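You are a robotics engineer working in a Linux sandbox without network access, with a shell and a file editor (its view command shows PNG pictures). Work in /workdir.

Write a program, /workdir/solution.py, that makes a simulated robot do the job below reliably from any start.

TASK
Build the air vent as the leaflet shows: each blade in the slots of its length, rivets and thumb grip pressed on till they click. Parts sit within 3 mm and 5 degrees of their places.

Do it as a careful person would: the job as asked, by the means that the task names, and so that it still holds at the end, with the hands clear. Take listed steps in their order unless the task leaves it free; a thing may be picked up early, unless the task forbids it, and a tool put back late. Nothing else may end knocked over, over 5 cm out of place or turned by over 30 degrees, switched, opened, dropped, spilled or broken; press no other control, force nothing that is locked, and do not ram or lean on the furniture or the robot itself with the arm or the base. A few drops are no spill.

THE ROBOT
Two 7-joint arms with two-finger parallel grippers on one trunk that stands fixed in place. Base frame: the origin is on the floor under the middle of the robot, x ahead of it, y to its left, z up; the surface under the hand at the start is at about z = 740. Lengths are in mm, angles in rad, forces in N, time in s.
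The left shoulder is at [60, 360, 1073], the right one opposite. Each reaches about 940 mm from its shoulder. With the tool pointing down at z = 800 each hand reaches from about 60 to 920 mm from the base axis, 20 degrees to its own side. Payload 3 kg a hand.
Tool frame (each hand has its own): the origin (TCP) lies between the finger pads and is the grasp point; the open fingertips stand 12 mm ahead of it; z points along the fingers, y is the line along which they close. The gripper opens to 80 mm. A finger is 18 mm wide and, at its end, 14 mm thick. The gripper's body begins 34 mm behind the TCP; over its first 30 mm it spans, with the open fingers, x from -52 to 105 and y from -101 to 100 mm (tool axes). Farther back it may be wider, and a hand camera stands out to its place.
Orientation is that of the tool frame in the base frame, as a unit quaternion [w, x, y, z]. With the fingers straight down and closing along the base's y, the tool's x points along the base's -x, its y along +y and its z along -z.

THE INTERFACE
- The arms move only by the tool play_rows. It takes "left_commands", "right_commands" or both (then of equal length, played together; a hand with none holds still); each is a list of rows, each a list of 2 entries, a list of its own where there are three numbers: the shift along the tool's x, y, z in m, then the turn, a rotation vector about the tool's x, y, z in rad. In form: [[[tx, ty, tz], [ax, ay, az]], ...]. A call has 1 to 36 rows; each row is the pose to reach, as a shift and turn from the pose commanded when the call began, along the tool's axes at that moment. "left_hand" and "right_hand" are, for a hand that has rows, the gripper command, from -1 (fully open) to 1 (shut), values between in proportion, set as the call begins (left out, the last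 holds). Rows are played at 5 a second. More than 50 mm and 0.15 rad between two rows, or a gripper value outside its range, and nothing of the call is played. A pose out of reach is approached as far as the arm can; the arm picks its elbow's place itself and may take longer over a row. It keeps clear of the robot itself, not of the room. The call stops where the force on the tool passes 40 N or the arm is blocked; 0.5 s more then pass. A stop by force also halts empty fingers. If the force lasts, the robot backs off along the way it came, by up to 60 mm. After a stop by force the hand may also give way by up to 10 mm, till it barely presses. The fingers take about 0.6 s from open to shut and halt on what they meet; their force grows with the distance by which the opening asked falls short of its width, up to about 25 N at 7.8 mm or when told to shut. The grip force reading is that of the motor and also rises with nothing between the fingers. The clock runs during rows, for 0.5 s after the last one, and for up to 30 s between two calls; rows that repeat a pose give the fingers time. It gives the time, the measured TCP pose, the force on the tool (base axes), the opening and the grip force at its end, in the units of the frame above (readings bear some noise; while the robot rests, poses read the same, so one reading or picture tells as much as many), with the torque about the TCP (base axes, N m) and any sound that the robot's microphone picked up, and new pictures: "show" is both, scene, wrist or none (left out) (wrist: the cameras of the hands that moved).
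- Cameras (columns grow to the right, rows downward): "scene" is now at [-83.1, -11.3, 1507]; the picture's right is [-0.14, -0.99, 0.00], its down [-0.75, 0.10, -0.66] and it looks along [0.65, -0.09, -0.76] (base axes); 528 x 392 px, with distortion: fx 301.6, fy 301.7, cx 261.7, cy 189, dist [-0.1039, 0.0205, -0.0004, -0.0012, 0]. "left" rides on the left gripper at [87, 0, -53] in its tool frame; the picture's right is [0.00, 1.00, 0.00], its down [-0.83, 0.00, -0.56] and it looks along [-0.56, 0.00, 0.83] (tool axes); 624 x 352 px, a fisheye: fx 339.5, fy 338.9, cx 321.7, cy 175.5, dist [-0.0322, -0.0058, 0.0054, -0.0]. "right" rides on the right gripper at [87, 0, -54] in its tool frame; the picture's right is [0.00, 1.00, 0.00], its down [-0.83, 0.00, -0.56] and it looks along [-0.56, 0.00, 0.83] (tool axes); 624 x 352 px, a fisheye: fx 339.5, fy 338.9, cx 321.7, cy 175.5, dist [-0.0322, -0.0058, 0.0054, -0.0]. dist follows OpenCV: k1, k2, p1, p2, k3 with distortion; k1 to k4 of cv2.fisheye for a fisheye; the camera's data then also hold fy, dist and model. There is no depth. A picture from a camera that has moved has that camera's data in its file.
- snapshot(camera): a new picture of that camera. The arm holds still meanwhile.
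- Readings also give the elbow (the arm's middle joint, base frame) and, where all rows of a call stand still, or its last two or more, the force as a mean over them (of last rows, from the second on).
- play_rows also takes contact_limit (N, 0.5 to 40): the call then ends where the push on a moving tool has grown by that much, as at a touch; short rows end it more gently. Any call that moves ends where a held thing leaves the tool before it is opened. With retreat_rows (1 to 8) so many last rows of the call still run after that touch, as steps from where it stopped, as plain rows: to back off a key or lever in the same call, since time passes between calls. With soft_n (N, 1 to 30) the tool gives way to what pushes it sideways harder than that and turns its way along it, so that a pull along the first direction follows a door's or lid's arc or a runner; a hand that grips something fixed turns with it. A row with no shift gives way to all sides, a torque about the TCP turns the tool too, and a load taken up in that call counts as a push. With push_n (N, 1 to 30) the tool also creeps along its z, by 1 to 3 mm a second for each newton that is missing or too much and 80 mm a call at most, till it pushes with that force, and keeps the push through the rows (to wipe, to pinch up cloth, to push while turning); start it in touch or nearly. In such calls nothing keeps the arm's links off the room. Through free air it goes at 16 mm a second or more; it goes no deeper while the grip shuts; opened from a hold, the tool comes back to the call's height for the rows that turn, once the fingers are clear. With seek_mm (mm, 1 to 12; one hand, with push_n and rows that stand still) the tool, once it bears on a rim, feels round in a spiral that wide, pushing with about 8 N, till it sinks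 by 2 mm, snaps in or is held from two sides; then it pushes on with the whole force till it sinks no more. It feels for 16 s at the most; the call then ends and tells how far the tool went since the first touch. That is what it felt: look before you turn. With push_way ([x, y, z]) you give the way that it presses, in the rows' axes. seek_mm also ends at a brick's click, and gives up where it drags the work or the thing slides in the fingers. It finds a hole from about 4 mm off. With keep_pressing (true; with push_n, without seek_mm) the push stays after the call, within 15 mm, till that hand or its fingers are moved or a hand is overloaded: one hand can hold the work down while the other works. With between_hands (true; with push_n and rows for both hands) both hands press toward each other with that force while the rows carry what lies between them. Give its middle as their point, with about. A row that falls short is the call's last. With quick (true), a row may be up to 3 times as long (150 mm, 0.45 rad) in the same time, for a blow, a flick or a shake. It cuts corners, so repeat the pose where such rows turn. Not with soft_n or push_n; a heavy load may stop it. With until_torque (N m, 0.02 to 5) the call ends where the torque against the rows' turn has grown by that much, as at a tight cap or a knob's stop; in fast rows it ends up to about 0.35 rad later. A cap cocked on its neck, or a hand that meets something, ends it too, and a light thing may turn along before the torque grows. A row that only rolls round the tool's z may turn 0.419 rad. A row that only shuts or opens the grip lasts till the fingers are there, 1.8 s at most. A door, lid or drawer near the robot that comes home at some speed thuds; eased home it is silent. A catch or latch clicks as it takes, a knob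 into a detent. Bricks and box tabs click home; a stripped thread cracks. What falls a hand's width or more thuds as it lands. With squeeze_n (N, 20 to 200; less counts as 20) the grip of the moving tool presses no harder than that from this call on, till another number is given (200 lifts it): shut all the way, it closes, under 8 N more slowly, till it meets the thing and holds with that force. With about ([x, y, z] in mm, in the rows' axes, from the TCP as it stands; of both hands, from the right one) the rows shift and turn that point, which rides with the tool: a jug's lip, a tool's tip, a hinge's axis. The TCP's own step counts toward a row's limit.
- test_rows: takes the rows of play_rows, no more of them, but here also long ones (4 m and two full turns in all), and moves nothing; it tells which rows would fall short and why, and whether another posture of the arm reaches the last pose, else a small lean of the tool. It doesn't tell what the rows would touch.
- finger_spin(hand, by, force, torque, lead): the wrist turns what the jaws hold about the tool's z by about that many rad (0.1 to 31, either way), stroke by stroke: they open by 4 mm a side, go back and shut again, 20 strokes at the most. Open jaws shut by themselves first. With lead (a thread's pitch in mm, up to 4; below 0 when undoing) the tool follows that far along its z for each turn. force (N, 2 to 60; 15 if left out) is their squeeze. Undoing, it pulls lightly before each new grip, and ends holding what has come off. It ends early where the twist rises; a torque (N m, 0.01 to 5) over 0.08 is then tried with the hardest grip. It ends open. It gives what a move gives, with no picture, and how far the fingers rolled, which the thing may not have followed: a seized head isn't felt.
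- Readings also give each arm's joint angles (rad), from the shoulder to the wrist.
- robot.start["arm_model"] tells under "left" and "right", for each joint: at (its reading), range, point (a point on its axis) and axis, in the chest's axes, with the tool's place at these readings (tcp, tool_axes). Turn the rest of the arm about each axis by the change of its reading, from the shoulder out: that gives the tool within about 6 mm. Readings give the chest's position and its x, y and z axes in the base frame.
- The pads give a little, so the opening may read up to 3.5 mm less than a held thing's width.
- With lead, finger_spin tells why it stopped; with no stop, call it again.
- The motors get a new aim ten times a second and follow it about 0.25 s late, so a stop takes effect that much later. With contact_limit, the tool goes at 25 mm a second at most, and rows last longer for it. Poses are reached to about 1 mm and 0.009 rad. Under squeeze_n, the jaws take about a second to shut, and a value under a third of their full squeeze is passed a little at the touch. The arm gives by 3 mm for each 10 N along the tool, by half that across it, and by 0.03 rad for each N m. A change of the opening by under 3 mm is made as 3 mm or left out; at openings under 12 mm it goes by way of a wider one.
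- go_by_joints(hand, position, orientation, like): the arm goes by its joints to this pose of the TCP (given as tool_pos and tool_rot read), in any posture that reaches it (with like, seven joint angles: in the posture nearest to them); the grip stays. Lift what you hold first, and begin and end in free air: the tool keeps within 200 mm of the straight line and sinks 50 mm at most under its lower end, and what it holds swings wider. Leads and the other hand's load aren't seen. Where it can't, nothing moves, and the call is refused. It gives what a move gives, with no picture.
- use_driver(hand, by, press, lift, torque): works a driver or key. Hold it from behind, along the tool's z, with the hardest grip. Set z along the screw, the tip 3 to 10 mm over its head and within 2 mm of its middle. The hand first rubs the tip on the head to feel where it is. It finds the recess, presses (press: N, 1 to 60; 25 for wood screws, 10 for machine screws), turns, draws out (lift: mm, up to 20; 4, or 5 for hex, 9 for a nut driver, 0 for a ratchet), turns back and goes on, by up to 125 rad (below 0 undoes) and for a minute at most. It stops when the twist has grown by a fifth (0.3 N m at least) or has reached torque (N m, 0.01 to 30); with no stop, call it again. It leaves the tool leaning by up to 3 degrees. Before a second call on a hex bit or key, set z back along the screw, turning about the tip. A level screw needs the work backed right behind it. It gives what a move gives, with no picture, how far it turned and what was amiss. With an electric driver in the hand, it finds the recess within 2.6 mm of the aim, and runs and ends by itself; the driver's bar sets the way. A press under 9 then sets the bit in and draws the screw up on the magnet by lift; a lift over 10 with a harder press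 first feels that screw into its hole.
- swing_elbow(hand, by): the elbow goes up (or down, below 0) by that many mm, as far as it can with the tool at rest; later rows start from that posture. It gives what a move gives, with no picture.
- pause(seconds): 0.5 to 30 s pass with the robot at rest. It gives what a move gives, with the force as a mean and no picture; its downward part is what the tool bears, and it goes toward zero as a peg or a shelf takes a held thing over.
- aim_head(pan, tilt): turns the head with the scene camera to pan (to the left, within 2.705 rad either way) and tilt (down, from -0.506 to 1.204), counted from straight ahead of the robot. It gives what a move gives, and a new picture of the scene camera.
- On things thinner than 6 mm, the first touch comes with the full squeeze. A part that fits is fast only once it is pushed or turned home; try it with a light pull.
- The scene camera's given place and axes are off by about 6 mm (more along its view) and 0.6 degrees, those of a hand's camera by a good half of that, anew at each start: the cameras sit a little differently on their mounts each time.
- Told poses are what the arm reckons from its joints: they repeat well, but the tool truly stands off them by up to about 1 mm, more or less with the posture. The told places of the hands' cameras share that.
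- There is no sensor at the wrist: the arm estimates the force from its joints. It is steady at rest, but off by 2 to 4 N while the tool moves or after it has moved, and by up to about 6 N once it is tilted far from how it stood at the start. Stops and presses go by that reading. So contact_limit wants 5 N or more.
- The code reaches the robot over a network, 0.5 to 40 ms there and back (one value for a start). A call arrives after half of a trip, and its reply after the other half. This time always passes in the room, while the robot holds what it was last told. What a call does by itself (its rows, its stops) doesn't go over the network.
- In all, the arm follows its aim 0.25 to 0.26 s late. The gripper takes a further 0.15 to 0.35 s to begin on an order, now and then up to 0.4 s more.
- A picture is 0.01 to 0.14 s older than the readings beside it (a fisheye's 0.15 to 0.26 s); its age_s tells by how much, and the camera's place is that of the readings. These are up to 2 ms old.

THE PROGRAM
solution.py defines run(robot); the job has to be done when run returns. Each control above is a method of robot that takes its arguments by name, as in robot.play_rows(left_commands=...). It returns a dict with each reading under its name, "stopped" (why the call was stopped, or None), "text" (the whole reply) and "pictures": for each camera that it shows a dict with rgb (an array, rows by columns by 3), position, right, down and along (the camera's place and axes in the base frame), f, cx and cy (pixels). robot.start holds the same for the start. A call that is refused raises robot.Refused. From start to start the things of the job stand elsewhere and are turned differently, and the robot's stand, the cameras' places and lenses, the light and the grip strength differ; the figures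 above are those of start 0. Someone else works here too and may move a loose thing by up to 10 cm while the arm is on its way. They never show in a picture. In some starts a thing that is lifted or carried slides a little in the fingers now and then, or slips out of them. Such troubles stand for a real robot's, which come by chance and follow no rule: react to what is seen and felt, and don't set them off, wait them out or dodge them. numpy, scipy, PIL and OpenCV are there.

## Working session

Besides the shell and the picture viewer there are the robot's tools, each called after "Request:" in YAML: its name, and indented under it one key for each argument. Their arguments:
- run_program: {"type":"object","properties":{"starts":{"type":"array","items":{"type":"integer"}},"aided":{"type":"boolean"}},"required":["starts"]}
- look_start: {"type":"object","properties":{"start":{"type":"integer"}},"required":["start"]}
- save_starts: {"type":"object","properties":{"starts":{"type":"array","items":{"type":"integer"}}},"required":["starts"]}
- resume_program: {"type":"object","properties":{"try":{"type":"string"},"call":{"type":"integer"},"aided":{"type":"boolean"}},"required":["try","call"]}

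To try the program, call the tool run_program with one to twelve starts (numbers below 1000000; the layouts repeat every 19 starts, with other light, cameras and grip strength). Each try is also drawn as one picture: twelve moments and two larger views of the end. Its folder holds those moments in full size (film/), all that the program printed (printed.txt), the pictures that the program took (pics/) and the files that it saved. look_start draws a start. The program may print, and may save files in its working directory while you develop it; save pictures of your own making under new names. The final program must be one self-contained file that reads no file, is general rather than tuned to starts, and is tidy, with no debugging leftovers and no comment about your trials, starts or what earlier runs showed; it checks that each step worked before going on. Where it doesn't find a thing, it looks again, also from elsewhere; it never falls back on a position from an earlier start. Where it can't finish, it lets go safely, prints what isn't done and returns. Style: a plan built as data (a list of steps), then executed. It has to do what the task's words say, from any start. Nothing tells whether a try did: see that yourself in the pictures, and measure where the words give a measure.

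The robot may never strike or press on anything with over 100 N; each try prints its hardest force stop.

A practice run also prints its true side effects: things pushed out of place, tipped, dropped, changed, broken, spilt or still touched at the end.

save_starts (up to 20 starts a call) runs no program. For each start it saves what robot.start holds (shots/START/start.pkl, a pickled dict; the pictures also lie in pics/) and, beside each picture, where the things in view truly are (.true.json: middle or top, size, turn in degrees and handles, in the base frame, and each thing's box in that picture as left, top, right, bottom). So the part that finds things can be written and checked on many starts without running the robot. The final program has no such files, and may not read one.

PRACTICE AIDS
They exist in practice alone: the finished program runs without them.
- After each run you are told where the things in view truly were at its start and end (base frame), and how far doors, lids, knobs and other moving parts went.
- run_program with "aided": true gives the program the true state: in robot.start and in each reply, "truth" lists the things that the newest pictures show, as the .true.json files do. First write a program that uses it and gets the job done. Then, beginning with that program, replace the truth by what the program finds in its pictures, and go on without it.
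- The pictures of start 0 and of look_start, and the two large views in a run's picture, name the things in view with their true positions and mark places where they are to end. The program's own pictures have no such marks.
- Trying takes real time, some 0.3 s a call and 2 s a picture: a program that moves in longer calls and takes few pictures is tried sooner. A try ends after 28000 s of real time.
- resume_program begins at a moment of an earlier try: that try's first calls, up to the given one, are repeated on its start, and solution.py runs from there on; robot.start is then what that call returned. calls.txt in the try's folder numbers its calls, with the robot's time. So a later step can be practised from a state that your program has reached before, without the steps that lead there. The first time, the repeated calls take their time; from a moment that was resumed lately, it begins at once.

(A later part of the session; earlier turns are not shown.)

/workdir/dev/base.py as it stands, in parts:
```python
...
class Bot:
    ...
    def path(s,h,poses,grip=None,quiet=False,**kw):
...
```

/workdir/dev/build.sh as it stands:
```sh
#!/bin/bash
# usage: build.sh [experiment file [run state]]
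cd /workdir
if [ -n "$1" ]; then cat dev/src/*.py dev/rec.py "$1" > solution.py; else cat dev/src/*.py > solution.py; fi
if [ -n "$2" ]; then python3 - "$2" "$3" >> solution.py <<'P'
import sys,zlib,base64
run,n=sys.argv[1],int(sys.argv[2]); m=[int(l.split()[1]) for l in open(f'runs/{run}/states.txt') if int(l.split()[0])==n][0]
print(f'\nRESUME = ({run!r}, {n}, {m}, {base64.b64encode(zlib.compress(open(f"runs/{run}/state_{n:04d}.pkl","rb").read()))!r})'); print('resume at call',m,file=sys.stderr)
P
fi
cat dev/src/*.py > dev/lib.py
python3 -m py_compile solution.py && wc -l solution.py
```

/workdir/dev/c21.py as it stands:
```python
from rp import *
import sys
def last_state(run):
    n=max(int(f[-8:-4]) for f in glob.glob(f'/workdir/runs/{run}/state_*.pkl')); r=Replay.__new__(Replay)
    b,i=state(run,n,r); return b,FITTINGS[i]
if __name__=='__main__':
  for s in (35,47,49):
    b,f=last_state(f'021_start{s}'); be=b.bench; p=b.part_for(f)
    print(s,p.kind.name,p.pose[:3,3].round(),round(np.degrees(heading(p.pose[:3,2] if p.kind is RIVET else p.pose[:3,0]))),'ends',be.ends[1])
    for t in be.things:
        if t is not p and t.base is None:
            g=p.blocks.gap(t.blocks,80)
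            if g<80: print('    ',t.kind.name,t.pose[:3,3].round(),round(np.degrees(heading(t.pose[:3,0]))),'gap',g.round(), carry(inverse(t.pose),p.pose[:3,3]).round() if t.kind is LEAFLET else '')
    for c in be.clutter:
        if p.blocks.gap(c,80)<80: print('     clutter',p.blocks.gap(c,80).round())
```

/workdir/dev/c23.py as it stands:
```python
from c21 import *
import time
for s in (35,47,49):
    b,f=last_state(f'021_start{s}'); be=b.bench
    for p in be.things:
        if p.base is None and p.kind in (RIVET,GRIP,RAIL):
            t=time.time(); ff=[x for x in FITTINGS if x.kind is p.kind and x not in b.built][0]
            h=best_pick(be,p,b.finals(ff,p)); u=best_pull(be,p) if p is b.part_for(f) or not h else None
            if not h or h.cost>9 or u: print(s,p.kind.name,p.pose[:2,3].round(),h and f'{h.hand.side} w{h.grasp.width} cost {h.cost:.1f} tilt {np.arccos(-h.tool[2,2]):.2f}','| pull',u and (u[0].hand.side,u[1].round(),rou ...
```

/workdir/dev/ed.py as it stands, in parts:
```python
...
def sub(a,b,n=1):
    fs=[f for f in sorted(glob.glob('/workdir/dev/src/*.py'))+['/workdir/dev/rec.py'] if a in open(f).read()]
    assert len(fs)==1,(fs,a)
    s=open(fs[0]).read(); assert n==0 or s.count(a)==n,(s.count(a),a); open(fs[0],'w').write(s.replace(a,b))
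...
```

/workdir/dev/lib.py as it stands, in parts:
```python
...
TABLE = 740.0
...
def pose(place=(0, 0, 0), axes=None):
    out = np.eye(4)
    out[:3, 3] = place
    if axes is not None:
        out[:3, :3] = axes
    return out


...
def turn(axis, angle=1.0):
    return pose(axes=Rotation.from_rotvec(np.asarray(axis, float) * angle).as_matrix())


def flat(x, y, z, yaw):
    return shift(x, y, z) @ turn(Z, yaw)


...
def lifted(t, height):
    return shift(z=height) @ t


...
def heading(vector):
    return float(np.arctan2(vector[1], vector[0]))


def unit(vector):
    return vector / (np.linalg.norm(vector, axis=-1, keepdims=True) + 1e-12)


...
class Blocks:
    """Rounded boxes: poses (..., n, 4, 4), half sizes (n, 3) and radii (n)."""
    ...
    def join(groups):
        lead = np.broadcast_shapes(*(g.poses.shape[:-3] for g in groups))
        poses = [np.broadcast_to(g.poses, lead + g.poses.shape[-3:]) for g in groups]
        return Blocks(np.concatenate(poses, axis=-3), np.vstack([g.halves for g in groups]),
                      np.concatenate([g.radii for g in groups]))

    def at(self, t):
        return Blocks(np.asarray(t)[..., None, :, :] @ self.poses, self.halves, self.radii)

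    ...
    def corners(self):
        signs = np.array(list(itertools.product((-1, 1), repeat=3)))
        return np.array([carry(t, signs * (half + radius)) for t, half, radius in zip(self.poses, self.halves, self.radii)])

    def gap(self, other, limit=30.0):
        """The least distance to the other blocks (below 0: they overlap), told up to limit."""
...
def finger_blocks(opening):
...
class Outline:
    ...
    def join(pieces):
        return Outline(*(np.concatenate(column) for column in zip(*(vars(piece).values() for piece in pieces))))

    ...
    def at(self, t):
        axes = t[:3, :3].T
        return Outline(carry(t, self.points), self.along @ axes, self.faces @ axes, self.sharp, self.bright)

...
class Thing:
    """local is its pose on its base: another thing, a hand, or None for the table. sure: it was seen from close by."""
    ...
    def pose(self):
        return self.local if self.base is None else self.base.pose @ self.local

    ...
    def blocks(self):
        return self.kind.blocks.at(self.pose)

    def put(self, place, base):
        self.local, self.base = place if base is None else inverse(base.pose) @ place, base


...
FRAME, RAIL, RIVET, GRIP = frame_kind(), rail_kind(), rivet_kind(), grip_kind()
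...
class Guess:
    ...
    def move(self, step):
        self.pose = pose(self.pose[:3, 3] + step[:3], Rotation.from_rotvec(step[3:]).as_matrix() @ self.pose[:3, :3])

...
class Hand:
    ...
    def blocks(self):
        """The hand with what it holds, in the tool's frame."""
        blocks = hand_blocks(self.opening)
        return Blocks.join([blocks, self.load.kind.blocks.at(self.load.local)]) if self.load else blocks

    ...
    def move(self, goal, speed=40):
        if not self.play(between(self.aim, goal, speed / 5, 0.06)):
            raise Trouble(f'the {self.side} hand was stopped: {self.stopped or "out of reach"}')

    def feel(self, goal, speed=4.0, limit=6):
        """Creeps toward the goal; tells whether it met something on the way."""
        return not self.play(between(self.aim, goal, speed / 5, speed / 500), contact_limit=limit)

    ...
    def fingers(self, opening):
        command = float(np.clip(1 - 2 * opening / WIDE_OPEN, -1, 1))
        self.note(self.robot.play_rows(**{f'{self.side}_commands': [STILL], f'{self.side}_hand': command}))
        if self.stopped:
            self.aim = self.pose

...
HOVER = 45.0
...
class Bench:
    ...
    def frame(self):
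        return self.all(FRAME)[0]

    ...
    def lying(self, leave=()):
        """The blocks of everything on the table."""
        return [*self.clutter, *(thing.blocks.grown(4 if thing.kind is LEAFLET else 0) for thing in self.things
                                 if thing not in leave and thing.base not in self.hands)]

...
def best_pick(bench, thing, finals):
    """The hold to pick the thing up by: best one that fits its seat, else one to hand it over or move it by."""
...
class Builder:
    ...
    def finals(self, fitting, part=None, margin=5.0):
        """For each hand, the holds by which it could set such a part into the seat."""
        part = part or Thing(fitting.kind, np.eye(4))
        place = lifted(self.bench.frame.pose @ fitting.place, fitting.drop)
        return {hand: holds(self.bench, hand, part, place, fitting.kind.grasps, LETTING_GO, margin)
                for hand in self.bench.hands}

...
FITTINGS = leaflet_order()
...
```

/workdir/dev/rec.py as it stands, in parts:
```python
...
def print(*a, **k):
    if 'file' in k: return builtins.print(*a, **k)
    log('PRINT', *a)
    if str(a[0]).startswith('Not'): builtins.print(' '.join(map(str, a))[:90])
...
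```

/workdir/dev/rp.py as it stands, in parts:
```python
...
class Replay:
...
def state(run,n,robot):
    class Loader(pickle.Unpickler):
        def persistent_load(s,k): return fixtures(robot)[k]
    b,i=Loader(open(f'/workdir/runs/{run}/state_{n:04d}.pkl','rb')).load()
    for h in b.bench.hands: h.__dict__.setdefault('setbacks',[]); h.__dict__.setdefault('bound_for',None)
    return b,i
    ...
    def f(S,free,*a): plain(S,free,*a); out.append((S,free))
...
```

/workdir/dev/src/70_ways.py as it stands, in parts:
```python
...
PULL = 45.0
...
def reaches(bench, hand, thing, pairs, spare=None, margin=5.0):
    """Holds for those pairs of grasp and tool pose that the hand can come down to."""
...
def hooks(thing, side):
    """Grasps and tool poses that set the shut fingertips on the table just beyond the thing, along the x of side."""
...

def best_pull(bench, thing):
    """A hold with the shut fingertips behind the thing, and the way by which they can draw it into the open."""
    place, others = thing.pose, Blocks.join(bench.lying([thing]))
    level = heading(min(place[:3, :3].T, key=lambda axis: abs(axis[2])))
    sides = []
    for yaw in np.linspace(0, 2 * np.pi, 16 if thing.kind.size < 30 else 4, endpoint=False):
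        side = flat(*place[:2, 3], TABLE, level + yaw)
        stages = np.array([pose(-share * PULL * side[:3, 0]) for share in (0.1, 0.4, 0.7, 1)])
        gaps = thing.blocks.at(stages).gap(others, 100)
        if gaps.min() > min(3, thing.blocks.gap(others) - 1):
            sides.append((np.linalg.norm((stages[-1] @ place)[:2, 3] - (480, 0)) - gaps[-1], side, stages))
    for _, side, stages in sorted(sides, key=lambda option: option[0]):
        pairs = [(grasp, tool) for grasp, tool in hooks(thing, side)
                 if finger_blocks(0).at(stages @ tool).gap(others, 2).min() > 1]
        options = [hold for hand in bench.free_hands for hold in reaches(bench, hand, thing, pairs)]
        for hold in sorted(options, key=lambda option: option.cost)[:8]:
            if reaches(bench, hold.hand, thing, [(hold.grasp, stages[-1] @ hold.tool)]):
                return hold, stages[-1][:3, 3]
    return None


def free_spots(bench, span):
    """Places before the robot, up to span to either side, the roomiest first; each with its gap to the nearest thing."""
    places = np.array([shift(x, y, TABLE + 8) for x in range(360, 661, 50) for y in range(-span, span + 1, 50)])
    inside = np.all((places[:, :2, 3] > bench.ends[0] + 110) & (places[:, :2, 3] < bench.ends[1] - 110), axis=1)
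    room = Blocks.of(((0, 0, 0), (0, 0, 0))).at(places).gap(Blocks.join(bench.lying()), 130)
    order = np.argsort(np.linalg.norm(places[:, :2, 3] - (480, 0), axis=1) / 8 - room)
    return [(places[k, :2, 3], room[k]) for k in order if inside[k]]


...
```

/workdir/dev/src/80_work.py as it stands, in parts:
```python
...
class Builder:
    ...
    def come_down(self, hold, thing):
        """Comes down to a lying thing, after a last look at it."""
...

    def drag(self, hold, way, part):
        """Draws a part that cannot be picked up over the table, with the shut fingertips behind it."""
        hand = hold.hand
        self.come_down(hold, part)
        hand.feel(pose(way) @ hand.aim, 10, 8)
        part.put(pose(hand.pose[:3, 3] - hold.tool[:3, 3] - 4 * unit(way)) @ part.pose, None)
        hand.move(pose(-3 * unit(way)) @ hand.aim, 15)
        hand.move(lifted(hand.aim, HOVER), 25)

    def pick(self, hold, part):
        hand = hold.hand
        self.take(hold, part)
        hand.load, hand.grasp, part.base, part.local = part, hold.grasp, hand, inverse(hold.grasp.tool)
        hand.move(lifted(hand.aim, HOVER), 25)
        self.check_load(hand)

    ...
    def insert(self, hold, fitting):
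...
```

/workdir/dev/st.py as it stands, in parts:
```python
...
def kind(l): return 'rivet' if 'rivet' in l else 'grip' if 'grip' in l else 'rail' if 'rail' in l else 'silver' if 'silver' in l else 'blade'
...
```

```bash
cd /workdir && cat dev/ed.py && python3 - <<'E'
import sys
sys.path.insert(0,'/workdir/dev')
from ed import *
s=open('/workdir/dev/src/70_ways.py').read()
a=s.index('def best_pull'); b=s.index('def free_spots')
new='''def tongs(thing):
    """Grasps and tool poses that catch the thing askew or near its edge, which is good enough to draw it along."""
    pairs = []
    for grasp, twin in itertools.product(thing.kind.grasps, thing.kind.twins):
        tool = thing.pose @ twin @ grasp.tool
        if tool[2, 2] < -0.6 and abs(tool[2, 1]) < 0.1 and finger_blocks(0).at(tool).corners()[..., 2].min() > TABLE + 1:
            for skew, offset in itertools.product((0, -0.2, 0.2, -0.4, 0.4), (0, -7, 7)):
                loose = replace(grasp, spare=grasp.spare + 20 * abs(skew), cost=grasp.cost / 2 + abs(skew) + abs(offset) / 10)
                place = tool[:3, 3] + offset * np.cross(tool[:3, 1], Z)
                pairs.append((loose, pose(place) @ turn(Z, skew) @ pose(axes=tool[:3, :3])))
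    return pairs


def best_pull(bench, thing):
    """A hold on the thing or behind it, and the way by which the fingers can draw it into the open from there."""
    place, others = thing.pose, Blocks.join(bench.lying([thing]))
    level = heading(min(place[:3, :3].T, key=lambda axis: abs(axis[2])))
    sides = []
    for yaw in np.linspace(0, 2 * np.pi, 16 if thing.kind.size < 30 else 4, endpoint=False):
        side = flat(*place[:2, 3], TABLE, level + yaw)
        stages = np.array([pose(-share * PULL * side[:3, 0]) for share in (0.1, 0.4, 0.7, 1)])
        gaps = thing.blocks.at(stages).gap(others, 100)
        if gaps.min() > min(3, thing.blocks.gap(others) - 1):
            sides.append((np.linalg.norm((stages[-1] @ place)[:2, 3] - (480, 0)) - gaps[-1], side, stages))
    catches = [hold for hand in bench.free_hands for hold in reaches(bench, hand, thing, tongs(thing))]
    for _, side, stages in sorted(sides, key=lambda option: option[0]):
        options = catches + [hold for hand in bench.free_hands for hold in reaches(bench, hand, thing, hooks(thing, side))]
        options = [hold for hold in options
                   if finger_blocks(hold.grasp.width).at(stages @ hold.tool).gap(others, 2).min() > 1]
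        for hold in sorted(options, key=lambda option: option.cost)[:12]:
            if reaches(bench, hold.hand, thing, [(hold.grasp, stages[-1] @ hold.tool)]):
                return hold, stages[-1][:3, 3]
    return None


'''
open('/workdir/dev/src/70_ways.py','w').write(s[:a]+new+s[b:])
s=open('/workdir/dev/src/80_work.py').read()
a=s.index('    def drag'); b=s.index('    def pick')
new='''    def drag(self, hold, way, part):
        """Draws a part that cannot be picked up over the table, between the fingers or with their shut tips behind it."""
        hand, grasp = hold.hand, hold.grasp
        self.come_down(hold, part)
        hand.fingers(0)
        hand.feel(pose(way) @ hand.aim, 10, 8)
        part.put(pose(hand.pose[:3, 3] - hold.tool[:3, 3]) @ part.pose, None)
        if grasp.width:
            hand.fingers(grasp.width + grasp.spare)
        else:
            hand.move(pose(-3 * unit(way)) @ hand.aim, 15)
        hand.move(lifted(hand.aim, HOVER), 25)

'''
open('/workdir/dev/src/80_work.py','w').write(s[:a]+new+s[b:])
E
dev/build.sh dev/e0.py; cd dev; sed -i "s/u\[0\].hand.side,u\[1\]/u[0].hand.side,u[0].grasp.width,u[0].grasp.spare,u[1]/" c23.py; python3 c23.py
```

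```text
import glob
def sub(a,b,n=1):
    fs=[f for f in sorted(glob.glob('/workdir/dev/src/*.py'))+['/workdir/dev/rec.py'] if a in open(f).read()]
    assert len(fs)==1,(fs,a)
    s=open(fs[0]).read(); assert n==0 or s.count(a)==n,(s.count(a),a); open(fs[0],'w').write(s.replace(a,b))
def cut(a,z,b):
    """replace from a up to (not including) z"""
    fs=[f for f in sorted(glob.glob('/workdir/dev/src/*.py')) if a in open(f).read()]
    assert len(fs)==1,(fs,a)
    s=open(fs[0]).read(); assert s.count(a)==1,a; i=s.index(a); j=s.index(z,i+1) if z else len(s); open(fs[0],'w').write(s[:i]+b+s[j:])
2247 solution.py
35 rivet [ 864. -190.] None | pull ('right', 5.4, 20.0, array([-42., -17.,  -0.]), np.float64(1.9), array([ 864., -207.,  755.]), np.float64(0.3)) 2.3
47 thumb grip [ 918. -229.] None | pull ('right', 16, 18.0, array([-45.,  -1.,  -0.]), np.float64(3.3), array([ 913., -234.,  757.]), np.float64(0.8)) 1.2
49 thumb grip [698. -26.] right w16 cost 9.6 tilt 0.00 | pull None 0.1
49 rivet [ 474. -389.] None | pull ('right', 13, 10, array([-35.,  28.,  -0.]), np.float64(1.0), array([ 467., -389.,  754.]), np.float64(0.01)) 1.3
```

```bash
cd /workdir/dev && nproc && cat > c28.py <<'E'
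"""random places of a lying rivet / grip / rail in the first states of runs: is there a pick or a chain of pulls?"""
from c21 import *
import time
rng=np.random.default_rng(int(sys.argv[1])); runs=sorted(glob.glob('/workdir/runs/021_start*'))
tot=bad=pulled=0
for it in range(int(sys.argv[2])):
    run=runs[rng.integers(len(runs))].split('/')[-1]
    ns=sorted(int(f[-8:-4]) for f in glob.glob(f'/workdir/runs/{run}/state_*.pkl'))
    b,i=state(run,ns[0],Replay.__new__(Replay)); be=b.bench
    kind=(RIVET,RIVET,GRIP,RAIL)[rng.integers(4)]
    be.things=[t for t in be.things if t.kind is not kind]
    while True:
        x,y,yaw=rng.uniform(310,min(940,be.ends[1][0]-30)),rng.uniform(-500,60),rng.uniform(0,6.28)
        p=Thing(kind,flat(x,y,0,yaw)@kind.rests[0],sure=True)
        if p.blocks.gap(Blocks.join(be.lying()))>3 and np.linalg.norm(p.pose[:2,3]-be.frame.pose[:2,3])>100: break
    be.things.append(p); f=[x for x in FITTINGS if x.kind is kind][0]; fin=b.finals(f,p); n=0; tot+=1
    while n<6:
        if best_pick(be,p,fin): break
        u=best_pull(be,p); n+=1
        if not u: n=9; break
        p.put(pose(u[1])@p.pose,None)
    if n:
        pulled+=1; bad+=n>=6
        near=sorted((round(float(p.blocks.gap(t.blocks,150))),t.kind.name) for t in be.things if t is not p)[:2]
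        print('BAD' if n>=6 else 'ok ',run,kind.name,round(x),round(y),round(np.degrees(yaw)),'pulls',n,near,'wall',be.ends[1][0],flush=True)
print('total',tot,'pulled',pulled,'bad',bad)
E
(OMP_NUM_THREADS=1 python3 c28.py 1 400 > /tmp/c28_1.txt 2>&1 &)
```

```text
2
```

Request:
run_program:
  starts: [54,66,68,59,53,57,41,42,43,44,45,46]

```text
start 54: the program ran to its end; ended at 1670 s after 987 calls; force stops 0; side effects: none; picture: runs/022_start54/film.png
truly, at the start (base frame, mm): vent frame middle [595.0, -29.0, 750.0], turned 77.0 degrees; black vent blade middle [533.0, 255.0, 758.0], turned -61.0 degrees; black vent blade middle [465.0, 217.0, 758.0], turned -61.0 degrees; black vent blade middle [578.0, 280.0, 758.0], turned -61.0 degrees; silver vent blade middle [510.0, 242.0, 760.0], turned -61.0 degrees; black vent blade middle [442.0, 204.0, 758.0], turned -61.0 degrees; black vent blade middle [556.0, 267.0, 758.0], turned -61.0 degrees; black vent blade middle [487.0, 229.0, 758.0], turned -61.0 degrees; keeper rail middle [551.0, -191.0, 744.0], turned -85.0 degrees; keeper rail middle [522.0, -458.0, 744.0], turned 177.0 degrees; push rivet middle [443.0, 35.0, 746.0], turned -76.0 degrees; push rivet middle [471.0, -285.0, 746.0], turned -174.0 degrees; push rivet middle [864.0, -198.0, 746.0], turned -91.0 degrees; push rivet middle [772.0, -367.0, 746.0], turned -146.0 degrees; red thumb grip middle [350.0, -193.0, 746.0], turned 175.0 degrees; blade rack middle [510.0, 242.0, 748.0], turned -61.0 degrees
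truly, at the end (base frame, mm): vent frame middle [587.0, -25.0, 750.0], turned 77.0 degrees; black vent blade middle [646.0, -38.0, 752.0], turned -103.0 degrees; black vent blade middle [626.0, -34.0, 752.0], turned -103.0 degrees; black vent blade middle [606.0, -29.0, 752.0], turned -103.0 degrees; silver vent blade middle [587.0, -25.0, 754.0], turned -103.0 degrees; black vent blade middle [568.0, -21.0, 752.0], turned -103.0 degrees; black vent blade middle [548.0, -16.0, 752.0], turned -103.0 degrees; black vent blade middle [528.0, -12.0, 752.0], turned -103.0 degrees; keeper rail middle [569.0, -104.0, 759.0], turned -91.0 degrees; keeper rail middle [605.0, 54.0, 759.0], turned -114.0 degrees; push rivet middle [494.0, -102.0, 761.0], turned -107.0 degrees; push rivet middle [644.0, -106.0, 761.0], turned -57.0 degrees; push rivet middle [536.0, 85.0, 761.0], turned -33.0 degrees; push rivet middle [674.0, 23.0, 761.0], turned -27.0 degrees; red thumb grip middle [359.0, 1.0, 748.0], turned 180.0 degrees
Not done: put in the thumb grip

start 66: the program ran to its end; ended at 1429 s after 760 calls; force stops 0; side effects: none; picture: runs/022_start66/film.png
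truly, at the start (base frame, mm): vent frame middle [570.0, -4.0, 750.0], turned 152.0 degrees; black vent blade middle [623.0, 241.0, 758.0], turned -110.0 degrees; black vent blade middle [550.0, 268.0, 758.0], turned -110.0 degrees; black vent blade middle [672.0, 223.0, 758.0], turned -110.0 degrees; silver vent blade middle [599.0, 250.0, 760.0], turned -110.0 degrees; black vent blade middle [526.0, 277.0, 758.0], turned -110.0 degrees; black vent blade middle [648.0, 232.0, 758.0], turned -110.0 degrees; black vent blade middle [574.0, 259.0, 758.0], turned -110.0 degrees; keeper rail middle [717.0, -202.0, 744.0], turned -64.0 degrees; keeper rail middle [439.0, -221.0, 744.0], turned 44.0 degrees; push rivet middle [697.0, -278.0, 746.0], turned 47.0 degrees; push rivet middle [688.0, -399.0, 746.0], turned 19.0 degrees; push rivet middle [851.0, -242.0, 746.0], turned 103.0 degrees; push rivet middle [743.0, -55.0, 746.0], turned 50.0 degrees; red thumb grip middle [917.0, -227.0, 746.0], turned 45.0 degrees; rivet stand middle [720.0, -320.0, 750.0], turned -90.0 degrees
truly, at the end (base frame, mm): vent frame middle [574.0, -6.0, 750.0], turned 153.0 degrees; black vent blade middle [601.0, 47.0, 752.0], turned -27.0 degrees; black vent blade middle [592.0, 29.0, 752.0], turned -27.0 degrees; black vent blade middle [583.0, 11.0, 752.0], turned -27.0 degrees; silver vent blade middle [574.0, -6.0, 754.0], turned -27.0 degrees; black vent blade middle [565.0, -25.0, 752.0], turned -27.0 degrees; black vent blade middle [556.0, -42.0, 752.0], turned -27.0 degrees; black vent blade middle [547.0, -60.0, 752.0], turned -27.0 degrees; keeper rail middle [646.0, -44.0, 759.0], turned -16.0 degrees; keeper rail middle [502.0, 31.0, 759.0], turned -39.0 degrees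; push rivet middle [666.0, 29.0, 761.0], turned -73.0 degrees; push rivet middle [549.0, 90.0, 761.0], turned -76.0 degrees; push rivet middle [455.0, -29.0, 761.0], turned 60.0 degrees; push rivet middle [625.0, -116.0, 761.0], turned -85.0 degrees; red thumb grip middle [574.0, -6.0, 763.0], turned 153.0 degrees

start 68: the program ran to its end; ended at 1445 s after 787 calls; force stops 1, the hardest at 40 N; side effects: none; picture: runs/022_start68/film.png
truly, at the start (base frame, mm): vent frame middle [520.0, 33.0, 750.0], turned 174.0 degrees; black vent blade middle [512.0, 267.0, 758.0], turned -91.0 degrees; black vent blade middle [434.0, 269.0, 758.0], turned -91.0 degrees; black vent blade middle [564.0, 266.0, 758.0], turned -91.0 degrees; silver vent blade middle [486.0, 268.0, 760.0], turned -91.0 degrees; black vent blade middle [408.0, 270.0, 758.0], turned -91.0 degrees; black vent blade middle [538.0, 267.0, 758.0], turned -91.0 degrees; black vent blade middle [460.0, 268.0, 758.0], turned -91.0 degrees; keeper rail middle [391.0, -276.0, 744.0], turned 14.0 degrees; keeper rail middle [646.0, -169.0, 744.0], turned -95.0 degrees; push rivet middle [482.0, -387.0, 746.0], turned 5.0 degrees; push rivet middle [706.0, 30.0, 746.0], turned -122.0 degrees; push rivet middle [742.0, -309.0, 746.0], turned 45.0 degrees; push rivet middle [659.0, -354.0, 746.0], turned 131.0 degrees; red thumb grip middle [700.0, -25.0, 746.0], turned -171.0 degrees; blade rack middle [486.0, 268.0, 748.0], turned -91.0 degrees
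truly, at the end (base frame, mm): vent frame middle [521.0, 28.0, 750.0], turned 174.0 degrees; black vent blade middle [527.0, 87.0, 752.0], turned -6.0 degrees; black vent blade middle [525.0, 67.0, 752.0], turned -6.0 degrees; black vent blade middle [523.0, 48.0, 752.0], turned -6.0 degrees; silver vent blade middle [521.0, 27.0, 754.0], turned -6.0 degrees; black vent blade middle [519.0, 8.0, 752.0], turned -6.0 degrees; black vent blade middle [517.0, -12.0, 752.0], turned 174.0 degrees; black vent blade middle [515.0, -32.0, 752.0], turned -6.0 degrees; keeper rail middle [440.0, 36.0, 759.0], turned -17.0 degrees; keeper rail middle [602.0, 19.0, 759.0], turned 5.0 degrees; push rivet middle [463.0, 108.0, 761.0], turned -77.0 degrees; push rivet middle [608.0, -56.0, 761.0], turned 65.0 degrees; push rivet middle [595.0, 94.0, 761.0], turned 163.0 degrees; push rivet middle [418.0, -35.0, 761.0], turned -109.0 degrees; red thumb grip middle [521.0, 27.0, 763.0], turned 174.0 degrees

start 59: the program ran to its end; ended at 1695 s after 876 calls; force stops 0; side effects: none; picture: runs/022_start59/film.png
truly, at the start (base frame, mm): vent frame middle [690.0, -69.0, 750.0], turned -90.0 degrees; black vent blade middle [656.0, 216.0, 758.0], turned -89.0 degrees; black vent blade middle [578.0, 214.0, 758.0], turned -89.0 degrees; black vent blade middle [708.0, 217.0, 758.0], turned -89.0 degrees; silver vent blade middle [630.0, 216.0, 760.0], turned -89.0 degrees; black vent blade middle [552.0, 214.0, 758.0], turned -89.0 degrees; black vent blade middle [682.0, 217.0, 758.0], turned -89.0 degrees; black vent blade middle [604.0, 215.0, 758.0], turned -89.0 degrees; keeper rail middle [562.0, -283.0, 744.0], turned -176.0 degrees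; keeper rail middle [629.0, -477.0, 744.0], turned 132.0 degrees; push rivet middle [695.0, -233.0, 746.0], turned 98.0 degrees; push rivet middle [934.0, -408.0, 746.0], turned 74.0 degrees; push rivet middle [392.0, -261.0, 746.0], turned 39.0 degrees; push rivet middle [559.0, -73.0, 746.0], turned 66.0 degrees; red thumb grip middle [694.0, -289.0, 746.0], turned 40.0 degrees; blade rack middle [630.0, 216.0, 748.0], turned -89.0 degrees
truly, at the end (base frame, mm): vent frame middle [698.0, -72.0, 750.0], turned -102.0 degrees; black vent blade middle [640.0, -60.0, 752.0], turned -102.0 degrees; black vent blade middle [659.0, -64.0, 752.0], turned -102.0 degrees; black vent blade middle [679.0, -68.0, 752.0], turned -102.0 degrees; silver vent blade middle [698.0, -73.0, 754.0], turned -102.0 degrees; black vent blade middle [718.0, -76.0, 752.0], turned -102.0 degrees; black vent blade middle [737.0, -80.0, 752.0], turned 78.0 degrees; black vent blade middle [757.0, -84.0, 752.0], turned -102.0 degrees; keeper rail middle [715.0, 7.0, 759.0], turned 89.0 degrees; keeper rail middle [682.0, -152.0, 759.0], turned 67.0 degrees; push rivet middle [639.0, 8.0, 761.0], turned 13.0 degrees; push rivet middle [751.0, -181.0, 761.0], turned 31.0 degrees; push rivet middle [790.0, 7.0, 761.0], turned -105.0 degrees; red thumb grip middle [698.0, -73.0, 763.0], turned 78.0 degrees

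start 53: the program ran to its end; ended at 1287 s after 708 calls; force stops 0; side effects: none; picture: runs/022_start53/film.png
truly, at the start (base frame, mm): vent frame middle [497.0, 52.0, 750.0], turned 162.0 degrees; black vent blade middle [582.0, 285.0, 758.0], turned -89.0 degrees; black vent blade middle [504.0, 284.0, 758.0], turned -89.0 degrees; black vent blade middle [634.0, 286.0, 758.0], turned -89.0 degrees; silver vent blade middle [556.0, 285.0, 760.0], turned -89.0 degrees; black vent blade middle [478.0, 283.0, 758.0], turned -89.0 degrees; black vent blade middle [608.0, 286.0, 758.0], turned -89.0 degrees; black vent blade middle [530.0, 284.0, 758.0], turned -89.0 degrees; keeper rail middle [374.0, -107.0, 744.0], turned 88.0 degrees; keeper rail middle [700.0, 22.0, 744.0], turned 33.0 degrees; push rivet middle [659.0, -202.0, 746.0], turned -1.0 degrees; push rivet middle [653.0, -336.0, 746.0], turned -143.0 degrees; push rivet middle [588.0, -204.0, 746.0], turned 145.0 degrees; push rivet middle [583.0, -130.0, 746.0], turned 125.0 degrees; red thumb grip middle [516.0, -130.0, 746.0], turned 7.0 degrees; blade rack middle [556.0, 285.0, 748.0], turned -89.0 degrees
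truly, at the end (base frame, mm): vent frame middle [496.0, 44.0, 750.0], turned 163.0 degrees; black vent blade middle [513.0, 101.0, 752.0], turned -17.0 degrees; black vent blade middle [508.0, 82.0, 752.0], turned -17.0 degrees; black vent blade middle [502.0, 63.0, 752.0], turned -17.0 degrees; silver vent blade middle [497.0, 44.0, 754.0], turned -17.0 degrees; black vent blade middle [490.0, 24.0, 752.0], turned -17.0 degrees; black vent blade middle [485.0, 5.0, 752.0], turned -17.0 degrees; black vent blade middle [479.0, -14.0, 752.0], turned -17.0 degrees; keeper rail middle [573.0, 20.0, 759.0], turned 174.0 degrees; keeper rail middle [418.0, 67.0, 759.0], turned -28.0 degrees; push rivet middle [383.0, 1.0, 761.0], turned -105.0 degrees; push rivet middle [454.0, 134.0, 761.0], turned -90.0 degrees; push rivet middle [581.0, 95.0, 761.0], turned -80.0 degrees; push rivet middle [566.0, -55.0, 761.0], turned 95.0 degrees; red thumb grip middle [497.0, 44.0, 763.0], turned 163.0 degrees

start 57: the program ran to its end; ended at 1262 s after 678 calls; force stops 0; side effects: none; picture: runs/022_start57/film.png
truly, at the start (base frame, mm): vent frame middle [598.0, -62.0, 750.0], turned -80.0 degrees; black vent blade middle [530.0, 190.0, 758.0], turned -112.0 degrees; black vent blade middle [458.0, 219.0, 758.0], turned -112.0 degrees; black vent blade middle [579.0, 170.0, 758.0], turned -112.0 degrees; silver vent blade middle [506.0, 199.0, 760.0], turned -112.0 degrees; black vent blade middle [434.0, 229.0, 758.0], turned -112.0 degrees; black vent blade middle [555.0, 180.0, 758.0], turned -112.0 degrees; black vent blade middle [482.0, 209.0, 758.0], turned -112.0 degrees; keeper rail middle [324.0, -350.0, 744.0], turned 171.0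 degrees; keeper rail middle [578.0, -278.0, 744.0], turned 126.0 degrees; push rivet middle [781.0, -373.0, 746.0], turned 31.0 degrees; push rivet middle [506.0, -379.0, 746.0], turned 79.0 degrees; push rivet middle [722.0, -284.0, 746.0], turned -70.0 degrees; push rivet middle [427.0, -264.0, 746.0], turned -108.0 degrees; red thumb grip middle [407.0, -90.0, 746.0], turned 100.0 degrees; rivet stand middle [620.0, -370.0, 750.0], turned -90.0 degrees
truly, at the end (base frame, mm): vent frame middle [605.0, -61.0, 750.0], turned -79.0 degrees; black vent blade middle [546.0, -73.0, 752.0], turned -79.0 degrees; black vent blade middle [566.0, -69.0, 752.0], turned -79.0 degrees; black vent blade middle [585.0, -65.0, 752.0], turned -79.0 degrees; silver vent blade middle [605.0, -61.0, 754.0], turned -79.0 degrees; black vent blade middle [625.0, -58.0, 752.0], turned -79.0 degrees; black vent blade middle [644.0, -54.0, 752.0], turned -79.0 degrees; black vent blade middle [664.0, -50.0, 752.0], turned -79.0 degrees; keeper rail middle [620.0, -141.0, 759.0], turned 89.0 degrees; keeper rail middle [590.0, 19.0, 759.0], turned 112.0 degrees; push rivet middle [544.0, -140.0, 761.0], turned -65.0 degrees; push rivet middle [695.0, -142.0, 761.0], turned -24.0 degrees; push rivet middle [520.0, -10.0, 761.0], turned -69.0 degrees; push rivet middle [660.0, 46.0, 761.0], turned -80.0 degrees; red thumb grip middle [605.0, -61.0, 763.0], turned 101.0 degrees

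start 41: the program ran to its end; ended at 1288 s after 685 calls; force stops 0; side effects: none; picture: runs/022_start41/film.png
truly, at the start (base frame, mm): vent frame middle [418.0, 68.0, 750.0], turned -5.0 degrees; black vent blade middle [616.0, 336.0, 758.0], turned -86.0 degrees; black vent blade middle [538.0, 330.0, 758.0], turned -86.0 degrees; black vent blade middle [668.0, 339.0, 758.0], turned -86.0 degrees; silver vent blade middle [590.0, 334.0, 760.0], turned -86.0 degrees; black vent blade middle [512.0, 328.0, 758.0], turned -86.0 degrees; black vent blade middle [642.0, 337.0, 758.0], turned -86.0 degrees; black vent blade middle [564.0, 332.0, 758.0], turned -86.0 degrees; keeper rail middle [340.0, -249.0, 744.0], turned -95.0 degrees; keeper rail middle [526.0, -108.0, 744.0], turned 79.0 degrees; push rivet middle [623.0, 34.0, 746.0], turned -157.0 degrees; push rivet middle [790.0, -227.0, 746.0], turned 80.0 degrees; push rivet middle [671.0, -160.0, 746.0], turned 18.0 degrees; push rivet middle [417.0, -161.0, 746.0], turned 38.0 degrees; red thumb grip middle [571.0, -177.0, 746.0], turned -45.0 degrees; blade rack middle [590.0, 334.0, 748.0], turned -86.0 degrees
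truly, at the end (base frame, mm): vent frame middle [424.0, 77.0, 750.0], turned -4.0 degrees; black vent blade middle [419.0, 17.0, 752.0], turned 176.0 degrees; black vent blade middle [421.0, 37.0, 752.0], turned 176.0 degrees; black vent blade middle [422.0, 57.0, 752.0], turned 176.0 degrees; silver vent blade middle [424.0, 77.0, 754.0], turned 176.0 degrees; black vent blade middle [426.0, 97.0, 752.0], turned -4.0 degrees; black vent blade middle [427.0, 117.0, 752.0], turned -4.0 degrees; black vent blade middle [429.0, 137.0, 752.0], turned -4.0 degrees; keeper rail middle [505.0, 70.0, 759.0], turned -16.0 degrees; keeper rail middle [343.0, 83.0, 759.0], turned 7.0 degrees; push rivet middle [334.0, 158.0, 761.0], turned 120.0 degrees; push rivet middle [484.0, -2.0, 761.0], turned -134.0 degrees; push rivet middle [525.0, 143.0, 761.0], turned -55.0 degrees; push rivet middle [352.0, 8.0, 761.0], turned 105.0 degrees; red thumb grip middle [424.0, 77.0, 763.0], turned -4.0 degrees

start 42: the program ran to its end; ended at 1230 s after 676 calls; force stops 0; side effects: none; picture: runs/022_start42/film.png
truly, at the start (base frame, mm): vent frame middle [577.0, 116.0, 750.0], turned 142.0 degrees; black vent blade middle [584.0, 376.0, 758.0], turned -102.0 degrees; black vent blade middle [508.0, 392.0, 758.0], turned -102.0 degrees; black vent blade middle [635.0, 365.0, 758.0], turned -102.0 degrees; silver vent blade middle [559.0, 382.0, 760.0], turned -102.0 degrees; black vent blade middle [482.0, 398.0, 758.0], turned -102.0 degrees; black vent blade middle [610.0, 371.0, 758.0], turned -102.0 degrees; black vent blade middle [533.0, 387.0, 758.0], turned -102.0 degrees; keeper rail middle [577.0, -102.0, 744.0], turned -47.0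 degrees; keeper rail middle [344.0, -100.0, 744.0], turned -26.0 degrees; push rivet middle [635.0, -293.0, 746.0], turned -127.0 degrees; push rivet middle [676.0, -82.0, 746.0], turned 162.0 degrees; push rivet middle [519.0, -210.0, 746.0], turned -71.0 degrees; push rivet middle [780.0, -238.0, 746.0], turned -111.0 degrees; red thumb grip middle [458.0, -73.0, 746.0], turned 143.0 degrees; rivet stand middle [620.0, -220.0, 750.0], turned -90.0 degrees
truly, at the end (base frame, mm): vent frame middle [570.0, 112.0, 750.0], turned 141.0 degrees; black vent blade middle [608.0, 159.0, 752.0], turned -39.0 degrees; black vent blade middle [596.0, 143.0, 752.0], turned -39.0 degrees; black vent blade middle [583.0, 128.0, 752.0], turned -39.0 degrees; silver vent blade middle [571.0, 112.0, 754.0], turned -39.0 degrees; black vent blade middle [558.0, 97.0, 752.0], turned -39.0 degrees; black vent blade middle [545.0, 81.0, 752.0], turned -39.0 degrees; black vent blade middle [532.0, 66.0, 752.0], turned -39.0 degrees; keeper rail middle [633.0, 62.0, 759.0], turned -28.0 degrees; keeper rail middle [507.0, 163.0, 759.0], turned -50.0 degrees; push rivet middle [565.0, 211.0, 761.0], turned -74.0 degrees; push rivet middle [599.0, -5.0, 761.0], turned -86.0 degrees; push rivet middle [449.0, 114.0, 761.0], turned -95.0 degrees; red thumb grip middle [571.0, 112.0, 763.0], turned 141.0 degrees

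start 43: the program ran to its end; ended at 1308 s after 698 calls; force stops 0; side effects: none; picture: runs/022_start43/film.png
truly, at the start (base frame, mm): vent frame middle [580.0, 20.0, 750.0], turned -90.0 degrees; black vent blade middle [503.0, 292.0, 758.0], turned -86.0 degrees; black vent blade middle [425.0, 287.0, 758.0], turned -86.0 degrees; black vent blade middle [555.0, 296.0, 758.0], turned -86.0 degrees; silver vent blade middle [477.0, 290.0, 760.0], turned -86.0 degrees; black vent blade middle [399.0, 285.0, 758.0], turned -86.0 degrees; black vent blade middle [529.0, 294.0, 758.0], turned -86.0 degrees; black vent blade middle [451.0, 289.0, 758.0], turned -86.0 degrees; keeper rail middle [372.0, -48.0, 744.0], turned -114.0 degrees; keeper rail middle [561.0, -166.0, 744.0], turned 81.0 degrees; push rivet middle [639.0, -232.0, 746.0], turned 169.0 degrees; push rivet middle [707.0, 35.0, 746.0], turned 151.0 degrees; push rivet middle [416.0, -227.0, 746.0], turned -86.0 degrees; push rivet middle [748.0, -237.0, 746.0], turned 44.0 degrees; red thumb grip middle [469.0, -237.0, 746.0], turned 8.0 degrees; blade rack middle [477.0, 290.0, 748.0], turned -86.0 degrees
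truly, at the end (base frame, mm): vent frame middle [583.0, 21.0, 750.0], turned -90.0 degrees; black vent blade middle [523.0, 21.0, 752.0], turned -90.0 degrees; black vent blade middle [542.0, 21.0, 752.0], turned -90.0 degrees; black vent blade middle [562.0, 21.0, 752.0], turned -90.0 degrees; silver vent blade middle [583.0, 21.0, 754.0], turned -90.0 degrees; black vent blade middle [603.0, 21.0, 752.0], turned -90.0 degrees; black vent blade middle [623.0, 21.0, 752.0], turned -90.0 degrees; black vent blade middle [643.0, 21.0, 752.0], turned -90.0 degrees; keeper rail middle [583.0, -60.0, 759.0], turned -102.0 degrees; keeper rail middle [583.0, 101.0, 759.0], turned 101.0 degrees; push rivet middle [509.0, 87.0, 761.0], turned 65.0 degrees; push rivet middle [657.0, 116.0, 761.0], turned 95.0 degrees; push rivet middle [656.0, -75.0, 761.0], turned 82.0 degrees; push rivet middle [508.0, -45.0, 761.0], turned -94.0 degrees; red thumb grip middle [583.0, 21.0, 763.0], turned -90.0 degrees

start 44: the program ran to its end; ended at 784 s after 439 calls; force stops 0; side effects: none; picture: runs/022_start44/film.png
truly, at the start (base frame, mm): vent frame middle [529.0, -41.0, 750.0], turned 2.0 degrees; black vent blade middle [624.0, 202.0, 758.0], turned -106.0 degrees; black vent blade middle [549.0, 223.0, 758.0], turned -106.0 degrees; black vent blade middle [674.0, 188.0, 758.0], turned -106.0 degrees; silver vent blade middle [599.0, 209.0, 760.0], turned -106.0 degrees; black vent blade middle [523.0, 230.0, 758.0], turned -106.0 degrees; black vent blade middle [649.0, 195.0, 758.0], turned -106.0 degrees; black vent blade middle [574.0, 216.0, 758.0], turned -106.0 degrees; keeper rail middle [502.0, -254.0, 744.0], turned -82.0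 degrees; keeper rail middle [798.0, -328.0, 744.0], turned 8.0 degrees; push rivet middle [445.0, -414.0, 746.0], turned -54.0 degrees; push rivet middle [400.0, -181.0, 746.0], turned -154.0 degrees; push rivet middle [686.0, -140.0, 746.0], turned 63.0 degrees; push rivet middle [671.0, -214.0, 746.0], turned -170.0 degrees; red thumb grip middle [331.0, -255.0, 746.0], turned 168.0 degrees; rivet stand middle [620.0, -370.0, 750.0], turned -90.0 degrees
truly, at the end (base frame, mm): vent frame middle [530.0, -32.0, 750.0], turned 3.0 degrees; black vent blade middle [543.0, -93.0, 755.0], turned -176.0 degrees; black vent blade middle [532.0, -72.0, 752.0], turned -177.0 degrees; black vent blade middle [531.0, -52.0, 752.0], turned 3.0 degrees; silver vent blade middle [530.0, -32.0, 754.0], turned -177.0 degrees; black vent blade middle [529.0, -12.0, 752.0], turned -177.0 degrees; black vent blade middle [528.0, 8.0, 752.0], turned 3.0 degrees; black vent blade middle [527.0, 28.0, 752.0], turned -177.0 degrees; keeper rail middle [502.0, -254.0, 744.0], turned -82.0 degrees; keeper rail middle [798.0, -328.0, 744.0], turned 8.0 degrees; push rivet middle [445.0, -414.0, 746.0], turned -54.0 degrees; push rivet middle [400.0, -181.0, 746.0], turned -154.0 degrees; push rivet middle [686.0, -140.0, 746.0], turned 63.0 degrees; push rivet middle [671.0, -214.0, 746.0], turned -170.0 degrees; red thumb grip middle [331.0, -255.0, 746.0], turned 168.0 degrees
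Not done: put in the black 137 mm blade; put in the first keeper rail; put in the second k

start 45: the program ran to its end; ended at 676 s after 403 calls; force stops 0; side effects: none; picture: runs/022_start45/film.png
truly, at the start (base frame, mm): vent frame middle [461.0, -17.0, 750.0], turned 169.0 degrees; black vent blade middle [611.0, 217.0, 758.0], turned -117.0 degrees; black vent blade middle [541.0, 252.0, 758.0], turned -117.0 degrees; black vent blade middle [657.0, 194.0, 758.0], turned -117.0 degrees; silver vent blade middle [587.0, 229.0, 760.0], turned -117.0 degrees; black vent blade middle [518.0, 264.0, 758.0], turned -117.0 degrees; black vent blade middle [634.0, 205.0, 758.0], turned -117.0 degrees; black vent blade middle [564.0, 240.0, 758.0], turned -117.0 degrees; keeper rail middle [379.0, -172.0, 744.0], turned -88.0 degrees; keeper rail middle [328.0, -338.0, 744.0], turned 46.0 degrees; push rivet middle [636.0, -109.0, 746.0], turned 124.0 degrees; push rivet middle [504.0, -189.0, 746.0], turned -8.0 degrees; push rivet middle [515.0, -242.0, 746.0], turned -65.0 degrees; push rivet middle [769.0, -337.0, 746.0], turned 11.0 degrees; red thumb grip middle [609.0, -476.0, 746.0], turned -127.0 degrees; blade rack middle [587.0, 229.0, 748.0], turned -117.0 degrees
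truly, at the end (base frame, mm): vent frame middle [459.0, -18.0, 750.0], turned 169.0 degrees; black vent blade middle [471.0, 40.0, 752.0], turned -11.0 degrees; black vent blade middle [467.0, 21.0, 752.0], turned -11.0 degrees; black vent blade middle [463.0, 1.0, 752.0], turned -11.0 degrees; silver vent blade middle [459.0, -18.0, 754.0], turned -11.0 degrees; black vent blade middle [456.0, -38.0, 752.0], turned 169.0 degrees; black vent blade middle [452.0, -58.0, 752.0], turned 169.0 degrees; black vent blade middle [447.0, -77.0, 752.0], turned 169.0 degrees; keeper rail middle [538.0, -34.0, 759.0], turned 0.0 degrees; keeper rail middle [328.0, -338.0, 744.0], turned 46.0 degrees; push rivet middle [636.0, -109.0, 746.0], turned 124.0 degrees; push rivet middle [504.0, -189.0, 746.0], turned -8.0 degrees; push rivet middle [515.0, -242.0, 746.0], turned -65.0 degrees; push rivet middle [769.0, -337.0, 746.0], turned 11.0 degrees; red thumb grip middle [609.0, -476.0, 746.0], turned -127.0 degrees
Not done: put in the first keeper rail; put in the second keeper rail; put in the rivet at

start 46: the program ran to its end; ended at 1344 s after 702 calls; force stops 0; side effects: none; picture: runs/022_start46/film.png
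truly, at the start (base frame, mm): vent frame middle [605.0, -52.0, 750.0], turned -96.0 degrees; black vent blade middle [669.0, 228.0, 758.0], turned -91.0 degrees; black vent blade middle [591.0, 229.0, 758.0], turned -91.0 degrees; black vent blade middle [721.0, 228.0, 758.0], turned -91.0 degrees; silver vent blade middle [643.0, 229.0, 760.0], turned -91.0 degrees; black vent blade middle [565.0, 229.0, 758.0], turned -91.0 degrees; black vent blade middle [695.0, 228.0, 758.0], turned -91.0 degrees; black vent blade middle [617.0, 229.0, 758.0], turned -91.0 degrees; keeper rail middle [435.0, -100.0, 744.0], turned 145.0 degrees; keeper rail middle [360.0, -257.0, 744.0], turned -61.0 degrees; push rivet middle [629.0, -261.0, 746.0], turned 163.0 degrees; push rivet middle [671.0, -439.0, 746.0], turned -166.0 degrees; push rivet middle [698.0, -398.0, 746.0], turned 27.0 degrees; push rivet middle [764.0, -361.0, 746.0], turned -145.0 degrees; red thumb grip middle [529.0, -378.0, 746.0], turned 75.0 degrees; rivet stand middle [620.0, -320.0, 750.0], turned -90.0 degrees
truly, at the end (base frame, mm): vent frame middle [614.0, -52.0, 750.0], turned -97.0 degrees; black vent blade middle [555.0, -45.0, 752.0], turned -97.0 degrees; black vent blade middle [574.0, -47.0, 752.0], turned -97.0 degrees; black vent blade middle [594.0, -50.0, 752.0], turned -97.0 degrees; silver vent blade middle [615.0, -52.0, 754.0], turned -97.0 degrees; black vent blade middle [634.0, -55.0, 752.0], turned -97.0 degrees; black vent blade middle [654.0, -57.0, 752.0], turned -97.0 degrees; black vent blade middle [674.0, -59.0, 752.0], turned -97.0 degrees; keeper rail middle [624.0, 28.0, 759.0], turned -85.0 degrees; keeper rail middle [605.0, -133.0, 759.0], turned 72.0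 degrees; push rivet middle [699.0, 34.0, 761.0], turned -25.0 degrees; push rivet middle [533.0, -110.0, 761.0], turned -115.0 degrees; push rivet middle [676.0, -156.0, 761.0], turned -76.0 degrees; push rivet middle [549.0, 22.0, 761.0], turned -92.0 degrees; red thumb grip middle [615.0, -52.0, 763.0], turned 83.0 degrees
```

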